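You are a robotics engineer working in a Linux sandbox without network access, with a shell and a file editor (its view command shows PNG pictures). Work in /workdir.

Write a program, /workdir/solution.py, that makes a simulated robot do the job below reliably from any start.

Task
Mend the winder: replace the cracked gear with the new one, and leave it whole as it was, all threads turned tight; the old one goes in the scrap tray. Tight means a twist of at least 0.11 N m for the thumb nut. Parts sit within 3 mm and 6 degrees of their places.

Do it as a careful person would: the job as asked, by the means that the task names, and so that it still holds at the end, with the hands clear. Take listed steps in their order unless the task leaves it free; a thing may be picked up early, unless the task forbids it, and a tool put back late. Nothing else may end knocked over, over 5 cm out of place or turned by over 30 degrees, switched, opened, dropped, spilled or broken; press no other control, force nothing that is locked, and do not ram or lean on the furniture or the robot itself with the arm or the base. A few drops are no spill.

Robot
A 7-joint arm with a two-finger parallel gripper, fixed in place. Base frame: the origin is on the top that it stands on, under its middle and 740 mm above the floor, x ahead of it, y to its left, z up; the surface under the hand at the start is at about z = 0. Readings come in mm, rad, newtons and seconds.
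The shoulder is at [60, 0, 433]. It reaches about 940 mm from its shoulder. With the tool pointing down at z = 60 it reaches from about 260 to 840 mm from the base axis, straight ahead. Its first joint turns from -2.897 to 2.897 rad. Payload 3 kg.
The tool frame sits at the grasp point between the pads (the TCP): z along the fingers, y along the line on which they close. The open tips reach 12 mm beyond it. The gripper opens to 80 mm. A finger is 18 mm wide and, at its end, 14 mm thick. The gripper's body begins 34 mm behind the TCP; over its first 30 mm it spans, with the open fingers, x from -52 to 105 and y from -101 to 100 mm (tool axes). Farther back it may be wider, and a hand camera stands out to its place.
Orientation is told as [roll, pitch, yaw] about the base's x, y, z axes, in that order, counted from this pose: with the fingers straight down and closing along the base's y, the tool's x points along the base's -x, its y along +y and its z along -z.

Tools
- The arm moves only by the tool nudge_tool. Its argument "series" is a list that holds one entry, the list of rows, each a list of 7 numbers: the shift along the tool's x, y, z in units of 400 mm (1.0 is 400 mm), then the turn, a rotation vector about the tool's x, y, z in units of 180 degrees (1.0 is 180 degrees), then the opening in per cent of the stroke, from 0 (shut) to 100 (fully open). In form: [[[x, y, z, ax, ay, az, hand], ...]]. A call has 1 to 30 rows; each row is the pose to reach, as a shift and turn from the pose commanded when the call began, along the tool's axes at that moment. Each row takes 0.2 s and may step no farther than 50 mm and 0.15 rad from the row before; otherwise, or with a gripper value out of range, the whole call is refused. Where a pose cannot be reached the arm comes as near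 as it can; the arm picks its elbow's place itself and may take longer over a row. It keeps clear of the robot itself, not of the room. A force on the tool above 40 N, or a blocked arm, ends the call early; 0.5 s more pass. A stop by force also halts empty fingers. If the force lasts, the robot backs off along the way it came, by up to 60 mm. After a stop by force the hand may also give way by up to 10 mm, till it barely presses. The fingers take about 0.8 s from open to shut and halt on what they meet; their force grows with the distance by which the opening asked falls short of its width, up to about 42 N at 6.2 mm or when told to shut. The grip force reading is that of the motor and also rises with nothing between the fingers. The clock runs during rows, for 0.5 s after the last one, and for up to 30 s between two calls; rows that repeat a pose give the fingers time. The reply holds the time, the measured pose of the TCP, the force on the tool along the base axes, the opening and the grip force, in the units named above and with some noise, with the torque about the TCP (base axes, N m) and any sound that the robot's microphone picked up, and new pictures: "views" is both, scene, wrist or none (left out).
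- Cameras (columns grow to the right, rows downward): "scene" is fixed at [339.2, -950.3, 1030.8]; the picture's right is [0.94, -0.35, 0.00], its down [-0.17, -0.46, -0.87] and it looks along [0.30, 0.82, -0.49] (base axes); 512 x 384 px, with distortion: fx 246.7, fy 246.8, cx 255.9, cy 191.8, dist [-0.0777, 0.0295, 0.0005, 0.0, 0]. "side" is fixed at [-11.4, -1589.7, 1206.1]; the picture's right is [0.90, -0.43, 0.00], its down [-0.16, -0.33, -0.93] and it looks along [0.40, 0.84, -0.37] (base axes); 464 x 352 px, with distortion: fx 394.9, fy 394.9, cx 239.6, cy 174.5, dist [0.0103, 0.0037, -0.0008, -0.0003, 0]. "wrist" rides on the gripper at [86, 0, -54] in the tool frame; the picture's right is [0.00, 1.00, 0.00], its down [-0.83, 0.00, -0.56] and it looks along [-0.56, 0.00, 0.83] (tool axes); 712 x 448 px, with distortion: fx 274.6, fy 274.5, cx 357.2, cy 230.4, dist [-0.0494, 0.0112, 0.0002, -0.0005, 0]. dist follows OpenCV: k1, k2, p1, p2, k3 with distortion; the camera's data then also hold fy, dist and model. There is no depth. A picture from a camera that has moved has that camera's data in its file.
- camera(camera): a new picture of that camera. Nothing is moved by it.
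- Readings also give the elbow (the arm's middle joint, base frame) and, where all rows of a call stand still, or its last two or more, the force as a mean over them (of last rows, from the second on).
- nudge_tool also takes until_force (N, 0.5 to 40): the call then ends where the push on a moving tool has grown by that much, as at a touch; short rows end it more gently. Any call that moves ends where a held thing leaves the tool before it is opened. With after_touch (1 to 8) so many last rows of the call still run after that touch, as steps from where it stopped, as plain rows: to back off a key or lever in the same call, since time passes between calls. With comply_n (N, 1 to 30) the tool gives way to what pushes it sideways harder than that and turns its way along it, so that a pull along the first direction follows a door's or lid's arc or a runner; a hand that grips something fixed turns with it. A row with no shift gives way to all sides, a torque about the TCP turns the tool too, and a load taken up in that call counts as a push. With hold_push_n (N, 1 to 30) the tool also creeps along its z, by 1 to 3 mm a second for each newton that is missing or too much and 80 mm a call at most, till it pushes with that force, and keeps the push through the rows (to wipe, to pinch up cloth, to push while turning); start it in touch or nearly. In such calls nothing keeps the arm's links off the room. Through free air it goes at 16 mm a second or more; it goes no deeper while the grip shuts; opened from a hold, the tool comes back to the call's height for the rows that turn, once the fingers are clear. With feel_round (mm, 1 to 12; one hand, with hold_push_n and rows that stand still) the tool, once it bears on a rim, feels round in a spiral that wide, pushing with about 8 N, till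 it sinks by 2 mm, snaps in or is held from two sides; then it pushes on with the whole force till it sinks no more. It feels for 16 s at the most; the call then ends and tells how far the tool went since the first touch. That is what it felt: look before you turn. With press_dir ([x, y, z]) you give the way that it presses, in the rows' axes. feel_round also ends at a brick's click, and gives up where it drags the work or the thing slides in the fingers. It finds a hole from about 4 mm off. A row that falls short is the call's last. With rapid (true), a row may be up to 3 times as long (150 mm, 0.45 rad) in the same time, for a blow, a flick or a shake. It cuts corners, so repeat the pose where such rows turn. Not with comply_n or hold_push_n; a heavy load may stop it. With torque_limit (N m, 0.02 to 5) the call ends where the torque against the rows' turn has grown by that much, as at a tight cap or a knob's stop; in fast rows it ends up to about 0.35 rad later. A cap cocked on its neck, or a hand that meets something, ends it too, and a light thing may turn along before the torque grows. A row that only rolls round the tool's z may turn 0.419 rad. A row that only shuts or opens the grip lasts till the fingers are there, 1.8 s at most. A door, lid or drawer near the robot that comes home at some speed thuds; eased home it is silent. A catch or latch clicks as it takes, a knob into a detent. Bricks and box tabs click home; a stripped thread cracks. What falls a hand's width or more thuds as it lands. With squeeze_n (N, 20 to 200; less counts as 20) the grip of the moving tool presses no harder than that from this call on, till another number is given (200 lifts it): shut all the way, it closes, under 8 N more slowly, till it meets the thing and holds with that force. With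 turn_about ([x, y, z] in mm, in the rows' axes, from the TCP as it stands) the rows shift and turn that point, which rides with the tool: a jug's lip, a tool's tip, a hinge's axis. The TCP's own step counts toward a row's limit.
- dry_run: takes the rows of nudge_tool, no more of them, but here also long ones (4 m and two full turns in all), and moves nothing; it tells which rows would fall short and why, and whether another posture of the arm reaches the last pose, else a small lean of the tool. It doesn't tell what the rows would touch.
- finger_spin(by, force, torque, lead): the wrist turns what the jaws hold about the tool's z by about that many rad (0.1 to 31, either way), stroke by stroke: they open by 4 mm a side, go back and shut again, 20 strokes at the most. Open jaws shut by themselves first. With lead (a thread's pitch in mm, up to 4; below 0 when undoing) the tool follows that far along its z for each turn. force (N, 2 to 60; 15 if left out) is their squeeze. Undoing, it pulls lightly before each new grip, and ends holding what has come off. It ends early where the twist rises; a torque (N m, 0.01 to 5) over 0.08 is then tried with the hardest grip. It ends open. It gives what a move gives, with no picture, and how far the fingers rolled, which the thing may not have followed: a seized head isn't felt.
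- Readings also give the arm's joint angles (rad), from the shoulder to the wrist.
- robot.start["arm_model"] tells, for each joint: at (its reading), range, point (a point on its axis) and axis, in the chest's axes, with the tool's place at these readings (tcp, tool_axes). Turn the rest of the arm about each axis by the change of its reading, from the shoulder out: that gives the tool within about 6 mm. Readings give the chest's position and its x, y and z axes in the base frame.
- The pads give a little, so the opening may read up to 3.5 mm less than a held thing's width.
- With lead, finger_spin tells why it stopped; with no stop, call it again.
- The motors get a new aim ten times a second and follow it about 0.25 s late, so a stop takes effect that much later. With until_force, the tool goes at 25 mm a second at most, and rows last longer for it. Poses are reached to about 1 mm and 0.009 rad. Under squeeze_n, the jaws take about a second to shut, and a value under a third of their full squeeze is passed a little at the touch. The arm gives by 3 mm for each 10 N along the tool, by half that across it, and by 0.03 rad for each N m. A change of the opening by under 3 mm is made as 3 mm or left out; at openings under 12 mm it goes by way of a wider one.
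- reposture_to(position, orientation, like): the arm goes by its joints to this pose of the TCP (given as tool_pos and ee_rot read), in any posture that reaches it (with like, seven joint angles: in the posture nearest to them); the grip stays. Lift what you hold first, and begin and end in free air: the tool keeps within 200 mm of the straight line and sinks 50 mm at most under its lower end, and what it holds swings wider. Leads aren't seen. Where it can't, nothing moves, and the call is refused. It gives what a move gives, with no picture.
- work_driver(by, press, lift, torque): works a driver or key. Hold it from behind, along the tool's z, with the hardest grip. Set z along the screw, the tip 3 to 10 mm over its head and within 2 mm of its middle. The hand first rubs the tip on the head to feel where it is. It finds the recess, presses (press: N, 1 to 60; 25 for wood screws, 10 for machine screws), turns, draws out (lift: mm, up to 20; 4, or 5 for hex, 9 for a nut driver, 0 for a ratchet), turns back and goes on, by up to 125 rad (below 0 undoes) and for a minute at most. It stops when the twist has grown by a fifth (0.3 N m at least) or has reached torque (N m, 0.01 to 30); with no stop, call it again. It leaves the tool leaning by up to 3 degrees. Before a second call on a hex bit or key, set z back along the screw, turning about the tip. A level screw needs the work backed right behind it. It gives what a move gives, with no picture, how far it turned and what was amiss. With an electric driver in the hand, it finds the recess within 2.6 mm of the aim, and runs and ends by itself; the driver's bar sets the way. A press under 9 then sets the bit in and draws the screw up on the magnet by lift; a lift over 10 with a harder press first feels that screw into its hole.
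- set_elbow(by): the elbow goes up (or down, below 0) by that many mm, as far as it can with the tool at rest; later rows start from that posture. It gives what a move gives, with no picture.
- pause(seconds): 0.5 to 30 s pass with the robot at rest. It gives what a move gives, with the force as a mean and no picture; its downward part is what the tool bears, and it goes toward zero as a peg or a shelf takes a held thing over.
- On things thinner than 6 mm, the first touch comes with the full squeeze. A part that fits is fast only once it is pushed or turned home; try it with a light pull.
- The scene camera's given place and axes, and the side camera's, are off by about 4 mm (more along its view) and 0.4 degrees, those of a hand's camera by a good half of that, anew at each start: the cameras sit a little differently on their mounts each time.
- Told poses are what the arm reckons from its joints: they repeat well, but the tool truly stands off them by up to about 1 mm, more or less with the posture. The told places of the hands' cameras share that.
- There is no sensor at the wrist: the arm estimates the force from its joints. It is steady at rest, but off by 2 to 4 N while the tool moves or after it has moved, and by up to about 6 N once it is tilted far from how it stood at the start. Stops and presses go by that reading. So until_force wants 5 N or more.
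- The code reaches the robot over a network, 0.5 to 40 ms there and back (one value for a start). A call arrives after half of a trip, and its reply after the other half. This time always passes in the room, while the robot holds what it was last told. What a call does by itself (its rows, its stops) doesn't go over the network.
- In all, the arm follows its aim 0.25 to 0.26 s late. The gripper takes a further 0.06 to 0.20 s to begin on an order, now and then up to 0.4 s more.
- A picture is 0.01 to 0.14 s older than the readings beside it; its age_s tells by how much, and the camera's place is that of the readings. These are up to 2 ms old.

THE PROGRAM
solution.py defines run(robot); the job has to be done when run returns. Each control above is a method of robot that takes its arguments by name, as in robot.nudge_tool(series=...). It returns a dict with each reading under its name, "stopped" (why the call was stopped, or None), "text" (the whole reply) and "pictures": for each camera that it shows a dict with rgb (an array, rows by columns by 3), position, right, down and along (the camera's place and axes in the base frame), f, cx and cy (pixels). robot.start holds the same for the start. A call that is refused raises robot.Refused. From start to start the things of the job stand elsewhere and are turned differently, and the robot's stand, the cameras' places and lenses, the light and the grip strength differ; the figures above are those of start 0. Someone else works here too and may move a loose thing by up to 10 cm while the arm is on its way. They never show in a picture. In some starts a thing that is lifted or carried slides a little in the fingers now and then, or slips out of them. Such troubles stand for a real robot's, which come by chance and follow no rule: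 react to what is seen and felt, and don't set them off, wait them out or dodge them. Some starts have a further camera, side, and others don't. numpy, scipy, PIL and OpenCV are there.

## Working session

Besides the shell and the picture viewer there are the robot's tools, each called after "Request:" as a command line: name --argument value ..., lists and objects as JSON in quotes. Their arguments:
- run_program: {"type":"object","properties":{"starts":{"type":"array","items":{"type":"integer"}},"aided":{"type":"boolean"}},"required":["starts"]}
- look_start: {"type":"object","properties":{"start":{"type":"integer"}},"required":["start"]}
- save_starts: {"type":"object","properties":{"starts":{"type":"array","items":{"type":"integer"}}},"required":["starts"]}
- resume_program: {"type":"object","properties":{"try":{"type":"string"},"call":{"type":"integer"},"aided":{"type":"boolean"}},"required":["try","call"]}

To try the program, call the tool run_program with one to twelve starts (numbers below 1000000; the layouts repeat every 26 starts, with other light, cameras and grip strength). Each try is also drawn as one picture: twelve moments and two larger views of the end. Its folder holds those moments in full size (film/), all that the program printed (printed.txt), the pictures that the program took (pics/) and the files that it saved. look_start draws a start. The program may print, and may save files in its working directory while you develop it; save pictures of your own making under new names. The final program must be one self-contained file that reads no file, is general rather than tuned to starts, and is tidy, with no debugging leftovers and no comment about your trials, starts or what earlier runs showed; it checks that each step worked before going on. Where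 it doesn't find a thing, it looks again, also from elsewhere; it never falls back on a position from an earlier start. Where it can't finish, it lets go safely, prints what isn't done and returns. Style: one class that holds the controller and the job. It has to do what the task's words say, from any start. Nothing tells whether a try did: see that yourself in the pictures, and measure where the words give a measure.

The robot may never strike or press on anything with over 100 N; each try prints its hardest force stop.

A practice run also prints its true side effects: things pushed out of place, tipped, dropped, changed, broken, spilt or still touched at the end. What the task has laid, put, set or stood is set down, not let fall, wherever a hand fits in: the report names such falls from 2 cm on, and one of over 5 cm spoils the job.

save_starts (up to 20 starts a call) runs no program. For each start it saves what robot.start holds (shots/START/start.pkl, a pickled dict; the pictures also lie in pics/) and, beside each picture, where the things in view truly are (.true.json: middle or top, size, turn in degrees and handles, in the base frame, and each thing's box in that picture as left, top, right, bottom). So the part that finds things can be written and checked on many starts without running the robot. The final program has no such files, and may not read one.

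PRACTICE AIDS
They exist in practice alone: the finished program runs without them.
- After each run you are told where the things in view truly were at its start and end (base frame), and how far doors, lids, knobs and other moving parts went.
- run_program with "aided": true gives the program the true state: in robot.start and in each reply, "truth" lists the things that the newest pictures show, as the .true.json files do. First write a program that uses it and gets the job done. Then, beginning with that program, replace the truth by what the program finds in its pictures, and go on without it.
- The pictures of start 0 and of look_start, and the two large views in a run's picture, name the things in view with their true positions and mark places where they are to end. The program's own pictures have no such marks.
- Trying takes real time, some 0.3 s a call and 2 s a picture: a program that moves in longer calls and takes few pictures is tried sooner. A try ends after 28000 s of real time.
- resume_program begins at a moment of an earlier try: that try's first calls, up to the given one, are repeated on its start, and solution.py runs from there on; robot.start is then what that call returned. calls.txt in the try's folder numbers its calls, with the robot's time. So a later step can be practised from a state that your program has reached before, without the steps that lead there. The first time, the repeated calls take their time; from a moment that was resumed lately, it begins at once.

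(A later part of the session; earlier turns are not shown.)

```bash
cd /workdir; sed -n '/^\[17[0-9]/,/step 7/p' runs/028_start3/log.txt | cut -c1-175 | grep -v -e 'cpu' | head -60; echo; tail -32 runs/028_start3/log.txt | cut -c1-150; echo; cut -c1-240 runs/028_start8/log.txt | head -30
```

```text
[170 t258]   measure cracked gear v170 0.91 (477.9,250.8,21.3 y42.2 t0.1) moved [0.   0.26 0.26] true [477.0, 251.0, 43.0] y42.0 t0
[173 t262]   measure cracked gear v173 0.92 (477.9,250.8,21.7 y42.1 t0.1) moved [-0.   -0.03  0.48] true [477.0, 251.0, 43.0] y42.0 t0
[175 t264]   measure cracked gear v175 0.89 (478.2,250.1,21.8 y42.0 t0.1) moved [ 0.34 -0.64  0.03] true [478.0, 251.0, 43.0] y42.0 t0
[183 t284]   measure cracked gear v183 0.86 (213.9,-140.7,35.0 y-44.9 t0.1) moved [ 1.4   0.32 -0.03] true [213.0, -140.0, 57.0] y-45.0 t0
[184 t285]   measure tray v184 0.45 (197.2,-140.9,0.5 y44.6 t0.2) moved [0.54 0.38 1.11] true [198.0, -141.0, 4.0] y45.0 tNone
[184 t285]   seek tray v184 0.00 None true [198.0, -141.0, 4.0] y45.0 tNone
[188 t291]   seek tray v188 0.34 (420.7,235.9,0.0 y-45.9 t0.1) true [198.0, -141.0, 4.0] y45.0 tNone
[192 t296]   seek tray v192 0.45 (53.6,-39.7,-0.1 y90.1 t0.0) true [198.0, -141.0, 4.0] y45.0 tNone
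[195 t300]   seek tray v195 0.78 (197.7,-141.8,-0.5 y44.6 t0.0) true [198.0, -141.0, 4.0] y45.0 tNone
   [201] nudge_tool {'until_force': 6} STOP tool_pos: [211.6, -140.9, 32.3] | force: [-0.4, -0.2, -1.7] | ft_torque: [-0.07, -0.19, -0.09] | finger_gap: 29.9 | stopped in row 
[201 t324]   let go cracked gear (212.1,-141.4,4.6 y-44.7 t0.2) [-0.4, -0.2, -1.7] [-0.07, -0.19, -0.09] [0.78, 1.107, -0.815, 2.752, 1.775, 0.99, -1.056]
[204 t328]   measure cracked gear v204 0.86 (212.1,-141.1,4.1 y-44.8 t0.1) moved [-0.12  0.18  0.71] true [211.0, -141.0, 26.0] y-45.0 t0
[204 t328] === step 5 done
[206 t329]   grasp new gear [718.17   0.51  25.92   0.    -0.     0.13]
[210 t338]   measure new gear v210 0.91 (686.4,350.8,0.4 y6.6 t0.0) moved [-0.38  0.19  0.49] true [686.0, 351.0, 22.0] y-174.0 t0
[213 t342]   measure new gear v213 0.90 (686.6,350.7,0.7 y6.6 t0.1) moved [ 0.14 -0.06  0.24] true [686.0, 351.0, 22.0] y-174.0 t0
[215 t345]   measure new gear v215 0.87 (687.0,350.2,0.6 y6.7 t0.1) moved [ 0.49 -0.56 -0.02] true [686.0, 351.0, 22.0] y-173.0 t0
[221 t352]   measure new gear v221 0.82 (477.2,249.2,83.2 y45.2 t0.1) moved [-0.39 -0.68 -0.22] true [477.0, 250.0, 105.0] y-135.0 t0
   [224] nudge_tool {'until_force': 7} STOP tool_pos: [477.1, 251.5, 46.4] | force: [0.1, 0.8, 0.2] | ft_torque: [-0.1, -0.05, 0.12] | finger_gap: 28.8 | stopped in row 19: th
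[225 t363]   measure new gear v225 0.91 (478.0,251.1,21.3 y46.0 t0.1) moved [0.04 0.16 0.02] true [477.0, 251.0, 43.0] y-134.0 t0
[225 t363]   let go new gear (478.0,251.1,21.3 y46.0 t0.1) [0.2, 0.9, 0.1] [-0.1, -0.07, 0.14] [1.447, 0.969, -0.735, 2.183, 1.374, 0.599, -1.669]
[228 t367]   measure new gear v228 0.96 (477.8,251.2,21.3 y45.9 t0.1) moved [-0.23  0.14 -0.05] true [477.0, 251.0, 43.0] y-134.0 t0
[228 t367] === step 6 done
[230 t368]   grasp bobbin [328.89  -0.04  94.95  -0.     0.     0.17]
[234 t373]   measure bobbin v234 0.96 (388.4,-12.3,-0.2 y22.5 t0.1) moved [-0.18  0.48 -0.13] true [388.0, -12.0, 56.0] y31.0 t0
[237 t377]   measure bobbin v237 0.96 (388.4,-12.3,-0.3 y22.5 t0.2) moved [-0.02  0.01 -0.15] true [388.0, -12.0, 56.0] y31.0 t0
[239 t379]   measure bobbin v239 0.97 (388.4,-12.4,-0.3 y22.5 t0.3) moved [ 0.01 -0.13 -0.  ] true [388.0, -12.0, 56.0] y31.0 t0
[245 t386]   measure bobbin v245 0.93 (419.7,192.8,77.5 y45.1 t0.2) moved [-0.03 -0.11 -0.36] true [419.0, 193.0, 134.0] y54.0 t0
   [248] nudge_tool {'until_force': 7} STOP tool_pos: [421.4, 193.9, 128.0] | force: [0.0, -0.7, 0.2] | ft_torque: [0.14, 0.0, 0.11] | finger_gap: 31.7 | stopped in row 11: th
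[249 t395]   measure bobbin v249 0.90 (420.4,193.2,32.0 y45.1 t0.6) moved [-0.72 -0.14  0.36] true [420.0, 193.0, 88.0] y54.0 t1
   [251] nudge_tool {'until_force': 7} STOP tool_pos: [420.7, 193.3, 127.6] | force: [-0.6, 0.4, -0.4] | ft_torque: [-0.04, -0.05, 0.04] | finger_gap: 31.7 | stopped in row 3:
[252 t401]   measure bobbin v252 0.90 (420.8,193.6,31.6 y45.3 t0.6) moved [ 0.71  0.96 -0.21] true [420.0, 193.0, 88.0] y54.0 t1
   [254] nudge_tool {'until_force': 7} STOP tool_pos: [421.0, 193.5, 127.6] | force: [-1.8, 0.0, 1.6] | ft_torque: [0.02, -0.08, -0.03] | finger_gap: 31.7 | stopped in row 3: 
[255 t408]   measure bobbin v255 0.92 (420.9,193.6,31.5 y45.2 t0.5) moved [ 0.19 -0.17  0.06] true [421.0, 193.0, 88.0] y54.0 t1
   [257] nudge_tool {'until_force': 7} STOP tool_pos: [420.9, 193.4, 127.4] | force: [-3.9, -1.0, 7.3] | ft_torque: [0.09, 0.18, 0.11] | finger_gap: 31.7 | stopped in row 3: t
[258 t414]   measure bobbin v258 0.91 (420.7,193.6,31.4 y45.3 t0.7) moved [-0.27  0.1   0.08] true [421.0, 193.0, 88.0] y54.0 t1
[260 t424] TROUBLE the bobbin does not go onto its axle
[265 t427]   measure bobbin v265 0.93 (420.9,192.8,77.5 y45.4 t0.2) moved [-0.52 -0.24 -0.19] true [420.0, 193.0, 134.0] y55.0 t0
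   [268] nudge_tool {'until_force': 7} STOP tool_pos: [420.8, 194.0, 117.0] | force: [-1.3, 1.0, 0.3] | ft_torque: [-0.11, -0.11, 0.01] | finger_gap: 31.7 | stopped in row 16:
[269 t437]   measure bobbin v269 0.91 (420.8,193.0,21.0 y44.8 t0.1) moved [-0.04  0.23  0.2 ] true [420.0, 193.0, 77.0] y54.0 t0
[269 t437]   let go bobbin (420.8,193.0,21.0 y44.8 t0.1) [-1.1, 1.0, 0.4] [-0.14, -0.14, -0.02] [1.564, 0.649, -0.834, 2.519, 1.262, 0.478, -0.902]
[272 t441]   measure bobbin v272 0.93 (420.7,192.9,20.7 y44.8 t0.0) moved [-0.14 -0.13 -0.33] true [420.0, 193.0, 77.0] y54.0 t0
[272 t441] === step 7 done

   <378> t647.0 n1 [477.5, 251.4, 85.0] yaw 68.7 gap 25.6 F [0.0, -0.6, 0.3] T 0.02 grip 30.2 
   <379> t647.8 n1 [477.5, 251.4, 85.0] yaw 67.2 gap 25.6 F [-0.6, 0.5, 0.1] T -0.06 grip 29.6 
   <380> t648.5 n1 [477.5, 251.4, 85.0] yaw 65.5 gap 25.6 F [-0.5, -1.0, 0.0] T -0.03 grip 29.8 
   <381> t649.2 n1 [477.5, 251.4, 85.0] yaw 64.2 gap 25.6 F [-0.2, -1.4, 1.0] T -0.02 grip 30.2 
   <382> t650.0 n1 [477.6, 251.4, 85.0] yaw 62.9 gap 25.6 F [0.6, -0.9, -0.5] T 0.13 grip 30.1 
   <383> t650.7 n1 [477.6, 251.4, 84.9] yaw 61.5 gap 25.6 F [0.0, -0.5, 0.2] T 0.01 grip 29.9 
   <384> t651.5 n1 [477.6, 251.4, 84.9] yaw 59.7 gap 25.6 F [1.2, 0.0, 0.0] T 0.02 grip 29.7 
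   <385> t652.2 n1 [477.6, 251.4, 84.9] yaw 58.6 gap 25.6 F [0.9, -0.3, 0.1] T 0.0 grip 29.6 
   <386> t653.0 n1 [477.6, 251.4, 84.9] yaw 57.1 gap 25.6 F [-0.8, -0.7, -0.5] T -0.02 grip 29.9 
   <387> t653.7 n1 [477.6, 251.4, 84.9] yaw 55.7 gap 25.6 F [-0.6, 0.6, -0.2] T 0.0 grip 30.0 
   <388> t654.4 n1 [477.6, 251.4, 84.9] yaw 54.0 gap 25.6 F [-0.6, -0.2, -0.1] T 0.04 grip 30.6 
   <389> t655.2 n1 [477.6, 251.4, 84.9] yaw 52.7 gap 25.6 F [-0.8, -0.2, -0.4] T 0.0 grip 29.8 
   <390> t655.9 n1 [477.6, 251.4, 84.9] yaw 51.4 gap 25.6 F [0.2, 0.5, -0.5] T -0.04 grip 30.0 
   <391> t656.6 n1 [477.6, 251.3, 84.9] yaw 49.9 gap 25.6 F [0.1, -0.3, -0.2] T -0.07 grip 30.3 
   <392> t657.4 n1 [477.6, 251.3, 84.9] yaw 48.3 gap 25.6 F [0.0, -0.4, 0.6] T -0.07 grip 30.0 
   <393> t658.1 n1 [477.6, 251.3, 84.9] yaw 46.9 gap 25.6 F [-0.1, -0.9, 0.1] T -0.21 grip 29.8 
   <394> t658.9 n1 [477.6, 251.3, 84.9] yaw 45.5 gap 25.6 F [-1.1, -1.0, 0.8] T -0.08 grip 30.6 
   [398] nudge_tool {'torque_limit': 0.21} STOP tool_pos: [477.1, 251.3, 85.3] | force: [-1.8, -0.1, 0.3] | ft_torque: [0.01, -0.22, 0.14] | finger_ga
[401 t670]   measure nut v401 0.90 (478.1,250.3,67.4 y112.0 t0.1) moved [ 0.14  0.28 -0.31] true [477.0, 251.0, 76.0] y112.0 t0
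   <402> t671.6 n4 [477.1, 251.3, 85.2] yaw 89.9 gap 25.4 F [-0.1, 0.6, 0.6] T -0.12 grip 29.6 
   <403> t672.3 n1 [477.1, 251.4, 85.2] yaw 89.0 gap 25.4 F [0.1, 0.4, 0.1] T 0.3 grip 30.3 
[406 t675]   measure nut v406 0.91 (477.9,250.4,67.6 y112.0 t0.1) moved [-0.25  0.18  0.23] true [477.0, 251.0, 76.0] y112.0 t0
[407 t676] === step 9 done
   cpu 1.3 mount [0.35 0.32 0.26]
[414 t686]   measure new gear v411 0.92 (477.7,250.7,21.0 y43.6 t0.1) moved [-0.07 -0.52 -0.33] true [477.0, 251.0, 43.0] y-137.0 t0
[414 t686]   measure bobbin v411 0.98 (420.4,193.2,20.9 y44.8 t0.0) moved [-0.28  0.34  0.22] true [420.0, 194.0, 77.0] y52.0 t0
[414 t686]   measure crank v411 0.89 (477.4,250.9,56.3 y43.5 t4.0) moved [-0.01  0.23 -2.49] true [492.0, 266.0, 78.0] y43.0 t4
[414 t686]   measure nut v411 0.87 (478.0,250.5,66.9 y112.4 t0.8) moved [ 0.11  0.05 -0.73] true [477.0, 251.0, 76.0] y112.0 t0
[419 t694]   measure cracked gear v419 0.90 (211.6,-140.1,4.2 y-44.9 t0.1) moved [-0.47  1.    0.09] true [211.0, -141.0, 26.0] y-45.0 t0
[419 t694] === step 10 done
   cpu 0.7 mount [0.35 0.32 0.26]
[421 t696] LEFT []

[5 t7]   seek winder v5 0.91 (302.0,101.0,-0.7 y-135.0 t0.3) true [300.0, 103.0, 43.0] y-135.0 t0
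[8 t11]   seek winder v8 0.89 (299.8,100.9,-0.2 y-135.0 t0.2) true [300.0, 103.0, 43.0] y-135.0 t0
[8 t11]   seek new gear v5 0.12 (541.0,141.0,0.0 y2.5 t0.0) true [170.0, -174.0, 22.0] y160.0 t0
[8 t11]   seek tray v5 0.26 (525.5,2.7,0.1 y45.9 t0.0) true [580.0, 495.0, 4.0] y-135.0 tNone
[8 t11]   seek new gear v8 0.74 (168.6,-176.6,-0.1 y-1.9 t0.0) true [170.0, -174.0, 22.0] y160.0 t0
[11 t17]   seek new gear v11 0.96 (167.8,-173.7,-0.1 y-1.7 t0.0) true [170.0, -174.0, 22.0] y160.0 t0
[11 t17]   seek tray v8 0.36 (43.2,-98.0,-0.0 y90.2 t0.0) true [580.0, 495.0, 4.0] y-135.0 tNone
[14 t22]   seek tray v14 0.22 (-51.0,-43.8,0.0 y-10.9 t0.1) true [580.0, 495.0, 4.0] y-135.0 tNone
[14 t22]   seek tray v11 0.47 (56.2,-36.8,0.0 y90.1 t0.1) true [580.0, 495.0, 4.0] y-135.0 tNone
[17 t25]   seek tray v17 0.20 (-53.3,-43.5,-0.0 y-10.0 t0.1) true [580.0, 495.0, 4.0] y-135.0 tNone
[17 t25]   seek tray v14 0.24 (-111.4,-258.5,-0.3 y-45.0 t0.1) true [580.0, 495.0, 4.0] y-135.0 tNone
[17 t25]   seek tray v17 0.18 (-113.1,-256.6,0.0 y-44.9 t0.0) true [580.0, 495.0, 4.0] y-135.0 tNone
[20 t28]   seek tray v20 0.41 (559.6,10.4,-0.4 y133.9 t0.0) true [580.0, 495.0, 4.0] y-135.0 tNone
[24 t35]   seek tray v24 0.25 (662.4,133.7,0.1 y45.2 t0.0) true [580.0, 495.0, 4.0] y-135.0 tNone
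[24 t35]   seek tray v24 0.52 (583.7,498.3,-1.0 y-135.3 t0.5) true [580.0, 495.0, 4.0] y-135.0 tNone
[27 t41]   seek tray v27 0.78 (580.9,493.4,-1.4 y-134.9 t0.2) true [580.0, 495.0, 4.0] y-135.0 tNone
[27 t41] === step 0 done
   cpu 5.2 mount [0. 0. 0.]
   [34] nudge_tool {}  tool_pos: [324.5, 125.5, 179.9] | force: [-1.0, -1.8, 0.6] | ft_torque: [0.33, 0.16, -0.03] | finger_gap: 80.0 | out of reach, approached as far as the arm can: row 4 (row 4: the arm would meet the ro
   [35] nudge_tool {}  tool_pos: [324.5, 125.5, 179.8] | force: [-0.9, -1.6, 0.9] | ft_torque: [0.34, 0.04, -0.08] | finger_gap: 80.0 | out of reach, approached as far as the arm can: row 1 (row 1: the arm would meet the ro
   [37] nudge_tool {} STOP tool_pos: [324.3, 125.6, 179.6] | force: [-0.9, -2.1, 1.4] | ft_torque: [0.28, 0.1, -0.12] | finger_gap: 80.0 | stopped in row 4: the arm was blocked (arm near the robot's body); the commanded pose is
[37 t54] TROUBLE the arm did not get through
   [44] nudge_tool {}  tool_pos: [324.1, 125.8, 179.7] | force: [-0.7, 0.0, -0.1] | ft_torque: [0.1, 0.06, -0.18] | finger_gap: 80.0 | out of reach, approached as far as the arm can: row 5 (row 5: the arm would meet the rob
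   [45] nudge_tool {}  tool_pos: [324.3, 125.9, 179.8] | force: [-0.7, -0.1, -0.2] | ft_torque: [0.1, 0.05, -0.18] | finger_gap: 80.0 | out of reach, approached as far as the arm can: row 1 (row 1: the arm would meet the ro
[49 t68] === step 1 done
   cpu 0.6 mount [ 0.21 -0.65 -1.85]
   [51] nudge_tool {}  tool_pos: [319.9, 120.7, 172.0] | force: [-0.9, 0.1, -0.5] | ft_torque: [-0.03, 0.1, 0.08] | finger_gap: 37.0 | out of reach, approached as far as the arm can: row 3 (row 3: the arm would meet the rob
   [52] nudge_tool {}  tool_pos: [319.9, 120.6, 171.9] | force: [-1.0, 0.1, -0.5] | ft_torque: [0.05, 0.14, 0.13] | finger_gap: 37.0 | out of reach, approached as far as the arm can: row 1 (row 1: the arm would meet the rob
[52 t71] TROUBLE the arm did not get through
   [54] nudge_tool {}  tool_pos: [319.9, 120.6, 171.9] | force: [-1.1, 0.0, -0.2] | ft_torque: [0.05, 0.2, 0.06] | finger_gap: 37.0 | out of reach, approached as far as the arm can: row 1 (row 1: the arm would meet the robo
```

```bash
cd /workdir && cat src/a_head.py src/c_robot.py
```

```text
"""Mends the winder: takes it apart, scraps the cracked gear and builds it up again on the new one.

Lengths are in mm and angles in rad; a pose is a 4 x 4 matrix in the robot's base frame. Things are
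found by their colours, then measured by fitting their outlines to the wrist camera's pictures.
"""
from itertools import chain, islice
from types import SimpleNamespace as Record

import cv2
import numpy as np
from scipy.spatial import ConvexHull
from scipy.spatial.transform import Rotation

COLOURS = {
    'table': (118, 140, 172), 'plate': (115, 80, 62), 'brass': (160, 120, 35),
    'steel': (160, 158, 162), 'yellow': (182, 148, 70), 'white': (220, 220, 218),
    'red': (162, 62, 57), 'wood': (170, 128, 86), 'green': (48, 88, 66),
    'hole': (35, 24, 14), 'bore': (62, 58, 50), 'tray': (106, 110, 115), 'finger': (50, 50, 52)}
STUFF = {name: number for number, name in enumerate(COLOURS)}


# Poses

def turn(vector):
    return cv2.Rodrigues(np.array(vector, float))[0]


def pose(position=(0, 0, 0), axes=np.eye(3)):
    matrix = np.eye(4)
    matrix[:3, :3], matrix[:3, 3] = axes, position
    return matrix


def upright(position, yaw):
    return pose(position, turn([0, 0, yaw]))


def raised(matrix, height):
    return pose([0, 0, height]) @ matrix


def apply(matrix, points):
    return np.asarray(points, float) @ matrix[:3, :3].T + matrix[:3, 3]


def yaw_of(matrix):
    return np.arctan2(matrix[1, 0], matrix[0, 0])


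def tilt_of(matrix):
    return np.arccos(np.clip(matrix[2, 2], -1, 1))


def wrap(angle, period=2 * np.pi):
    return (angle + period / 2) % period - period / 2


def apart(first, second):
    """The distance and the angle between two poses."""
    return (np.linalg.norm(first[:3, 3] - second[:3, 3]),
            Rotation.from_matrix(first[:3, :3].T @ second[:3, :3]).magnitude())


# Shapes: a shape is a list of convex bodies, each of one stuff

def solid(stuff, points):
    """A convex body with its face planes and its edges."""
    points = np.asarray(points, float)
    hull = ConvexHull(points)
    planes = hull.equations
    face, corner = np.nonzero(hull.neighbors > np.arange(len(planes))[:, None])
    other = hull.neighbors[face, corner]
    sharp = (planes[face, :3] * planes[other, :3]).sum(1) < 0.99999
    face, corner, other = face[sharp], corner[sharp], other[sharp]
    ends = np.stack([hull.simplices[face, (corner + k) % 3] for k in (1, 2)], 1)
    middle = (points.min(0) + points.max(0)) / 2
    return Record(stuff=stuff, points=points, ends=ends, middle=middle,
                  sides=np.stack([planes[face], planes[other]], 1),
                  planes=np.unique(planes.round(6), axis=0),
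                  radius=np.linalg.norm(points - middle, axis=1).max())


def lathe(stuff, profile, at=(0, 0), sides=32):
    """A round body from (radius, height) pairs."""
    angles = np.arange(sides) * 2 * np.pi / sides
    return solid(stuff, [(at[0] + r * np.cos(a), at[1] + r * np.sin(a), z) for r, z in profile for a in angles])


def block(stuff, xs, ys, profile):
    """A square-cornered body from (inset, height) pairs."""
    return solid(stuff, [(x + i * inset, y + j * inset, z) for inset, z in profile
                         for x, i in zip(xs, (1, -1)) for y, j in zip(ys, (1, -1))])


def moved(shape, matrix):
    return [solid(body.stuff, apply(matrix, body.points)) for body in shape]


def ring_of(body, count, phase=0.0):
    return [moved([body], upright((0, 0, 0), 2 * np.pi * (k + phase) / count))[0] for k in range(count)]


def plate_shape():
    """The winder's foot, with the gear's axle at the origin and the bobbin's behind it."""
    return ([block('plate', (-205, 114.8), (-52, 52), [(2.7, 0), (0, 2.7), (0, 14.1), (1.3, 17.2), (4.4, 18.5)]),
             lathe('steel', [(4, 21), (4, 66)], sides=16),
             lathe('steel', [(3, 66), (3, 74.2), (2.3, 74.9)], sides=16),
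             lathe('steel', [(4, 21), (4, 68), (2.5, 70)], (-81, 0), 16)]
            + [lathe('brass', [(12, 18.5), (12, 21)], (x, 0), 24) for x in (0, -81)]
            + [lathe('steel', [(5.5, 18.5), (5.5, 19), (3.3, 19.1)], (x, y), 16)
               for x in (-191.7, 101.4) for y in (-38, 38)])


def gear_shape(stuff, bore):
    tooth = [(r, side * half, z) for r, full, tapered in ((55, 3.6, 2.0), (62.7, 1.0, 0.55)) for side in (-1, 1)
             for half, z in ((tapered, 0), (full, 3.1), (full, 8.8), (tapered, 11.9))]
    return [lathe(stuff, [(57, 0), (57, 11.9)], sides=80), lathe(stuff, [(14.5, 11.9), (14.5, 35.5)]),
            block(stuff, (-7.8, 7.8), (-7.8, 7.8), [(0, 35.5), (0, 42), (0.8, 44)]),
            block(bore, (-4.33, 4.33), (-4.33, 4.33), [(0, 44), (0, 44.05)])] + ring_of(solid(stuff, tooth), 40)


def bobbin_shape():
    return [lathe('red', [(21, 0), (21, 16.5)], sides=14), lathe('red', [(46, 16.5), (46, 20.7)], sides=64),
            lathe('wood', [(20.2, 20.7), (15.25, 108.9), (13.6, 112)])]


def crank_shape():
    return (ring_of(block('green', (8.35, 14.9), (-14.9, 14.9), [(0, 0), (0, 9.4)]), 4)
            + [block('green', (14.9, 55), (-7.8, 7.8), [(0, 0.4), (0, 9)]),
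               lathe('wood', [(5.6, 9), (8.9, 15.2), (8.9, 42.1), (7.7, 44.7)], (45.3, 0), 24)])


def nut_shape():
    """Eight lobes, with a flat between two of them facing each axis."""
    cos, sin = np.cos(np.pi / 8), np.sin(np.pi / 8)
    lobe = [point for inset, z in ((0, 4.5), (0, 15.9), (1.9, 18)) for side in (-1, 1) for point in (
        (13.65 - inset, side * 0.95, z), ((12.65 - inset) * cos, side * (12.65 - inset) * sin, z))]
    return (ring_of(solid('brass', lobe + [(0, 0, 4.5), (0, 0, 18)]), 8, 0.5)
            + [lathe('brass', [(9.3, 0), (9.3, 4.5)], sides=16), lathe('hole', [(3, 18), (3, 18.05)], sides=16)])


def tray_shape():
    wall = [(x, side * half, z) for xs, half, z in (((74, 79), 74, 0), ((80, 83.5), 79, 22)) for x in xs for side in (-1, 1)]
    return ring_of(solid('tray', wall), 4) + [block('tray', (-77, 77), (-77, 77), [(0, 0), (0, 4)]),
                                              block('white', (-45, 45), (16, 45), [(0, 4), (0, 4.1)])]


def finger_shape(gap):
    """The fingers in the tool frame, a little oversize: they hide what lies behind them."""
    links = ([(0, 13, 10.5), (16, 13, 10.5), (0, -13, 10.5), (19, -13, 10.5)],
             [(2, -13, 11), (19, -13, 11), (2, -45, 14), (34, -45, 14)])
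    return [solid('finger', [(end * half, side * (gap / 2 + y), z) for y, z, half in link for end in (-1, 1)])
            for side in (-1, 1) for link in links]


def corners_of(thing):
    return apply(thing.pose, np.concatenate([body.points for body in thing.shape]))


# The robot and the map of the table

FIRST_JOINT = np.array([60.0, 0.0])
DOWN = np.diag([-1.0, 1.0, -1.0])
REACH = 762
HAND_UNDERSIDE = np.array([(x, y, -34) for x in (-26, -9, 9, 26) for y in np.linspace(-101, 101, 13)]
                          + [(x, y, -51) for x in (-52, 45, 65, 85, 104) for y in np.linspace(-45, 45, 6)])
STAND_SPAN = np.array([(-200, -125), (150, 215)])
STAND = Record(shape=[block('finger', *STAND_SPAN.T, [(0, 70), (0, 100)])], pose=np.eye(4))
CELL = 4.0
MAP_POINTS = np.mgrid[-1100:1100:CELL, -1100:1100:CELL, 0:1].transpose(1, 2, 3, 0)[:, :, 0]


def hand_pose(position, heading, lean=0.0):
    """The tool pointing down with its camera facing along heading, and leaning its fingers that way."""
    return pose(position, turn([0, 0, heading]) @ turn([0, -lean, 0]) @ DOWN)


def heading_of(tool):
    return yaw_of(tool[:3, :3] @ DOWN)


def backed(tool, distance):
    return tool @ pose([0, 0, -distance])


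def bearing_of(point):
    return np.arctan2(point[1] - FIRST_JOINT[1], point[0] - FIRST_JOINT[0])


def radius_of(point):
    return np.linalg.norm(point[..., :2] - FIRST_JOINT, axis=-1)


def point_at(radius, bearing, height):
    return np.array([*(FIRST_JOINT + radius * np.array([np.cos(bearing), np.sin(bearing)])), height])


def to_polar(tool):
    """Radius, bearing, height, two tilts and the twist, which is counted within the last joint's range."""
    bearing = bearing_of(tool[:3, 3])
    axes = turn([0, 0, -bearing]) @ tool[:3, :3] @ DOWN
    tilt = np.array([-axes[1, 2], axes[0, 2], 0]) / np.sinc(tilt_of(axes) / np.pi)
    twist = wrap(yaw_of(turn(-tilt) @ axes) - np.pi / 4) + np.pi / 4
    return np.array([radius_of(tool[:3, 3]), bearing, tool[2, 3], tilt[0], tilt[1], twist])


def from_polar(polar):
    axes = turn([0, 0, polar[1]]) @ turn([polar[3], polar[4], 0]) @ turn([0, 0, polar[5]]) @ DOWN
    return pose(point_at(*polar[:3]), axes)


def off_stand(point):
    """The level step from the robot's stand to a point."""
    return np.append(point[:2] - np.clip(point[:2], *STAND_SPAN), 0)


def cells_of(points):
    return np.clip(np.round((points[..., :2] - MAP_POINTS[0, 0, :2]) / CELL).astype(int), 0, len(MAP_POINTS) - 1)


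def read_map(chart, points):
    cells = cells_of(points)
    return chart[cells[..., 0], cells[..., 1]]


def distance_to(mask):
    return cv2.distanceTransform((~mask).astype(np.uint8), cv2.DIST_L2, 5) * CELL


def height_map(things):
    heights = np.zeros(MAP_POINTS.shape[:2], np.float32)
    bodies = [apply(thing.pose, body.points) for thing in things for body in thing.shape]
    for points in sorted(bodies, key=lambda body: body[:, 2].max()):
        cv2.fillConvexPoly(heights, cv2.convexHull(cells_of(points)[:, ::-1].astype(np.int32)), points[:, 2].max())
    return heights


def clearance(heights, tool, points):
    """The least height above the map of points that ride with the tool."""
    points = apply(tool, points)
    return (points[:, 2] - read_map(heights, points)).min()


def effort(heights, tool):
    """A cost for a pose of the hand: awkward for the arm, or too near to something."""
    twist, flange = to_polar(tool)[5], apply(tool, [0, 0, -200])
    return (abs(twist - 0.2) + 8 * max(abs(twist - np.pi / 4) - 2.3, 0) + 2 * tilt_of(tool[:3, :3] @ DOWN)
            + 0.05 * max(245 - radius_of(flange), 0) + 0.5 * max(3 - clearance(heights, tool, HAND_UNDERSIDE), 0))


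# The job's things

def part(shape, seat, entry, grasp, width, headings, leans, symmetry):
    """A part of the winder. seat: its place on the plate; entry: how far above that it meets its axle;
    grasp, width: where the fingers close, and on what width; headings, leans: how the hand may stand for
    that; symmetry: how many of its yaws are as good as one another."""
    return Record(shape=shape, seat=np.array(seat, float), entry=entry, grasp=np.array(grasp, float), width=width,
                  headings=headings, leans=leans, symmetry=symmetry, pose=None)


def known_things():
    any_way, leans = np.arange(24) * np.pi / 12, (0, -0.3, -0.55)
    things = {
        'cracked gear': part(gear_shape('yellow', 'hole'), (0, 0, 21), 54, (0, 0, 26), 29.5, any_way, leans, 4),
        'new gear': part(gear_shape('white', 'bore'), (0, 0, 21), 54, (0, 0, 26), 29.5, any_way, leans, 4),
        'bobbin': part(bobbin_shape(), (-81, 0, 21), 49, (0, 0, 95), 32, any_way, (0,), 14),
        'crank': part(crank_shape(), (0, 0, 56.3), 18.5, (45.3, 0, 35), 17.5, np.arange(-7, 8) * np.pi / 12, (0,), 1),
        'nut': part(nut_shape(), (0, 0, 67), 8, (0, 0, 18), 25.4, (np.arange(8) + 0.5) * np.pi / 4, (0,), 8),
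        'plate': Record(shape=plate_shape(), symmetry=1, pose=None),
        'guide': Record(shape=[lathe('steel', [(13, 18.5), (13, 92)], (-162, 0), 8)], pose=None),
        'tray': Record(shape=tray_shape(), symmetry=1, pose=None)}
    whole = sum((moved(things[name].shape, at_rest(name, things[name].seat)) for name in FITTED), plate_shape())
    return dict(things, winder=Record(shape=whole, symmetry=1, pose=None))


def tipped(angle):
    """The crank, drooping over the edge of the gear's hub."""
    return pose([14.5, 0, 0], turn([0, angle, 0])) @ pose([-14.5, 0, 0])


def at_rest(name, seat):
    """A part's pose on the plate."""
    return pose(seat) @ tipped(0.07 if name == 'crank' else 0)


FITTED = ('cracked gear', 'bobbin', 'crank', 'nut')
SURVEY_HEIGHT = 380
TRAY_FLOOR = 4
PITCH = 1.0
SWING = np.pi / 4
MOST_STROKES = 40
LIGHT_SQUEEZE, FULL_SQUEEZE = 20, 200
TIGHT = 0.3
ATTEMPTS = 5
RIPPLE = {'cracked gear': np.pi / 20, 'new gear': np.pi / 20, 'nut': np.pi / 4}
FOUND = 0.55
RESTING = (6, 6, 0.7, 0.004, 0.004, 0.15)
LOOSE = (3, 3, 3, 0.08, 0.08, 0.15)


class Trouble(Exception):
    """A step did not work; it may be tried again."""
```

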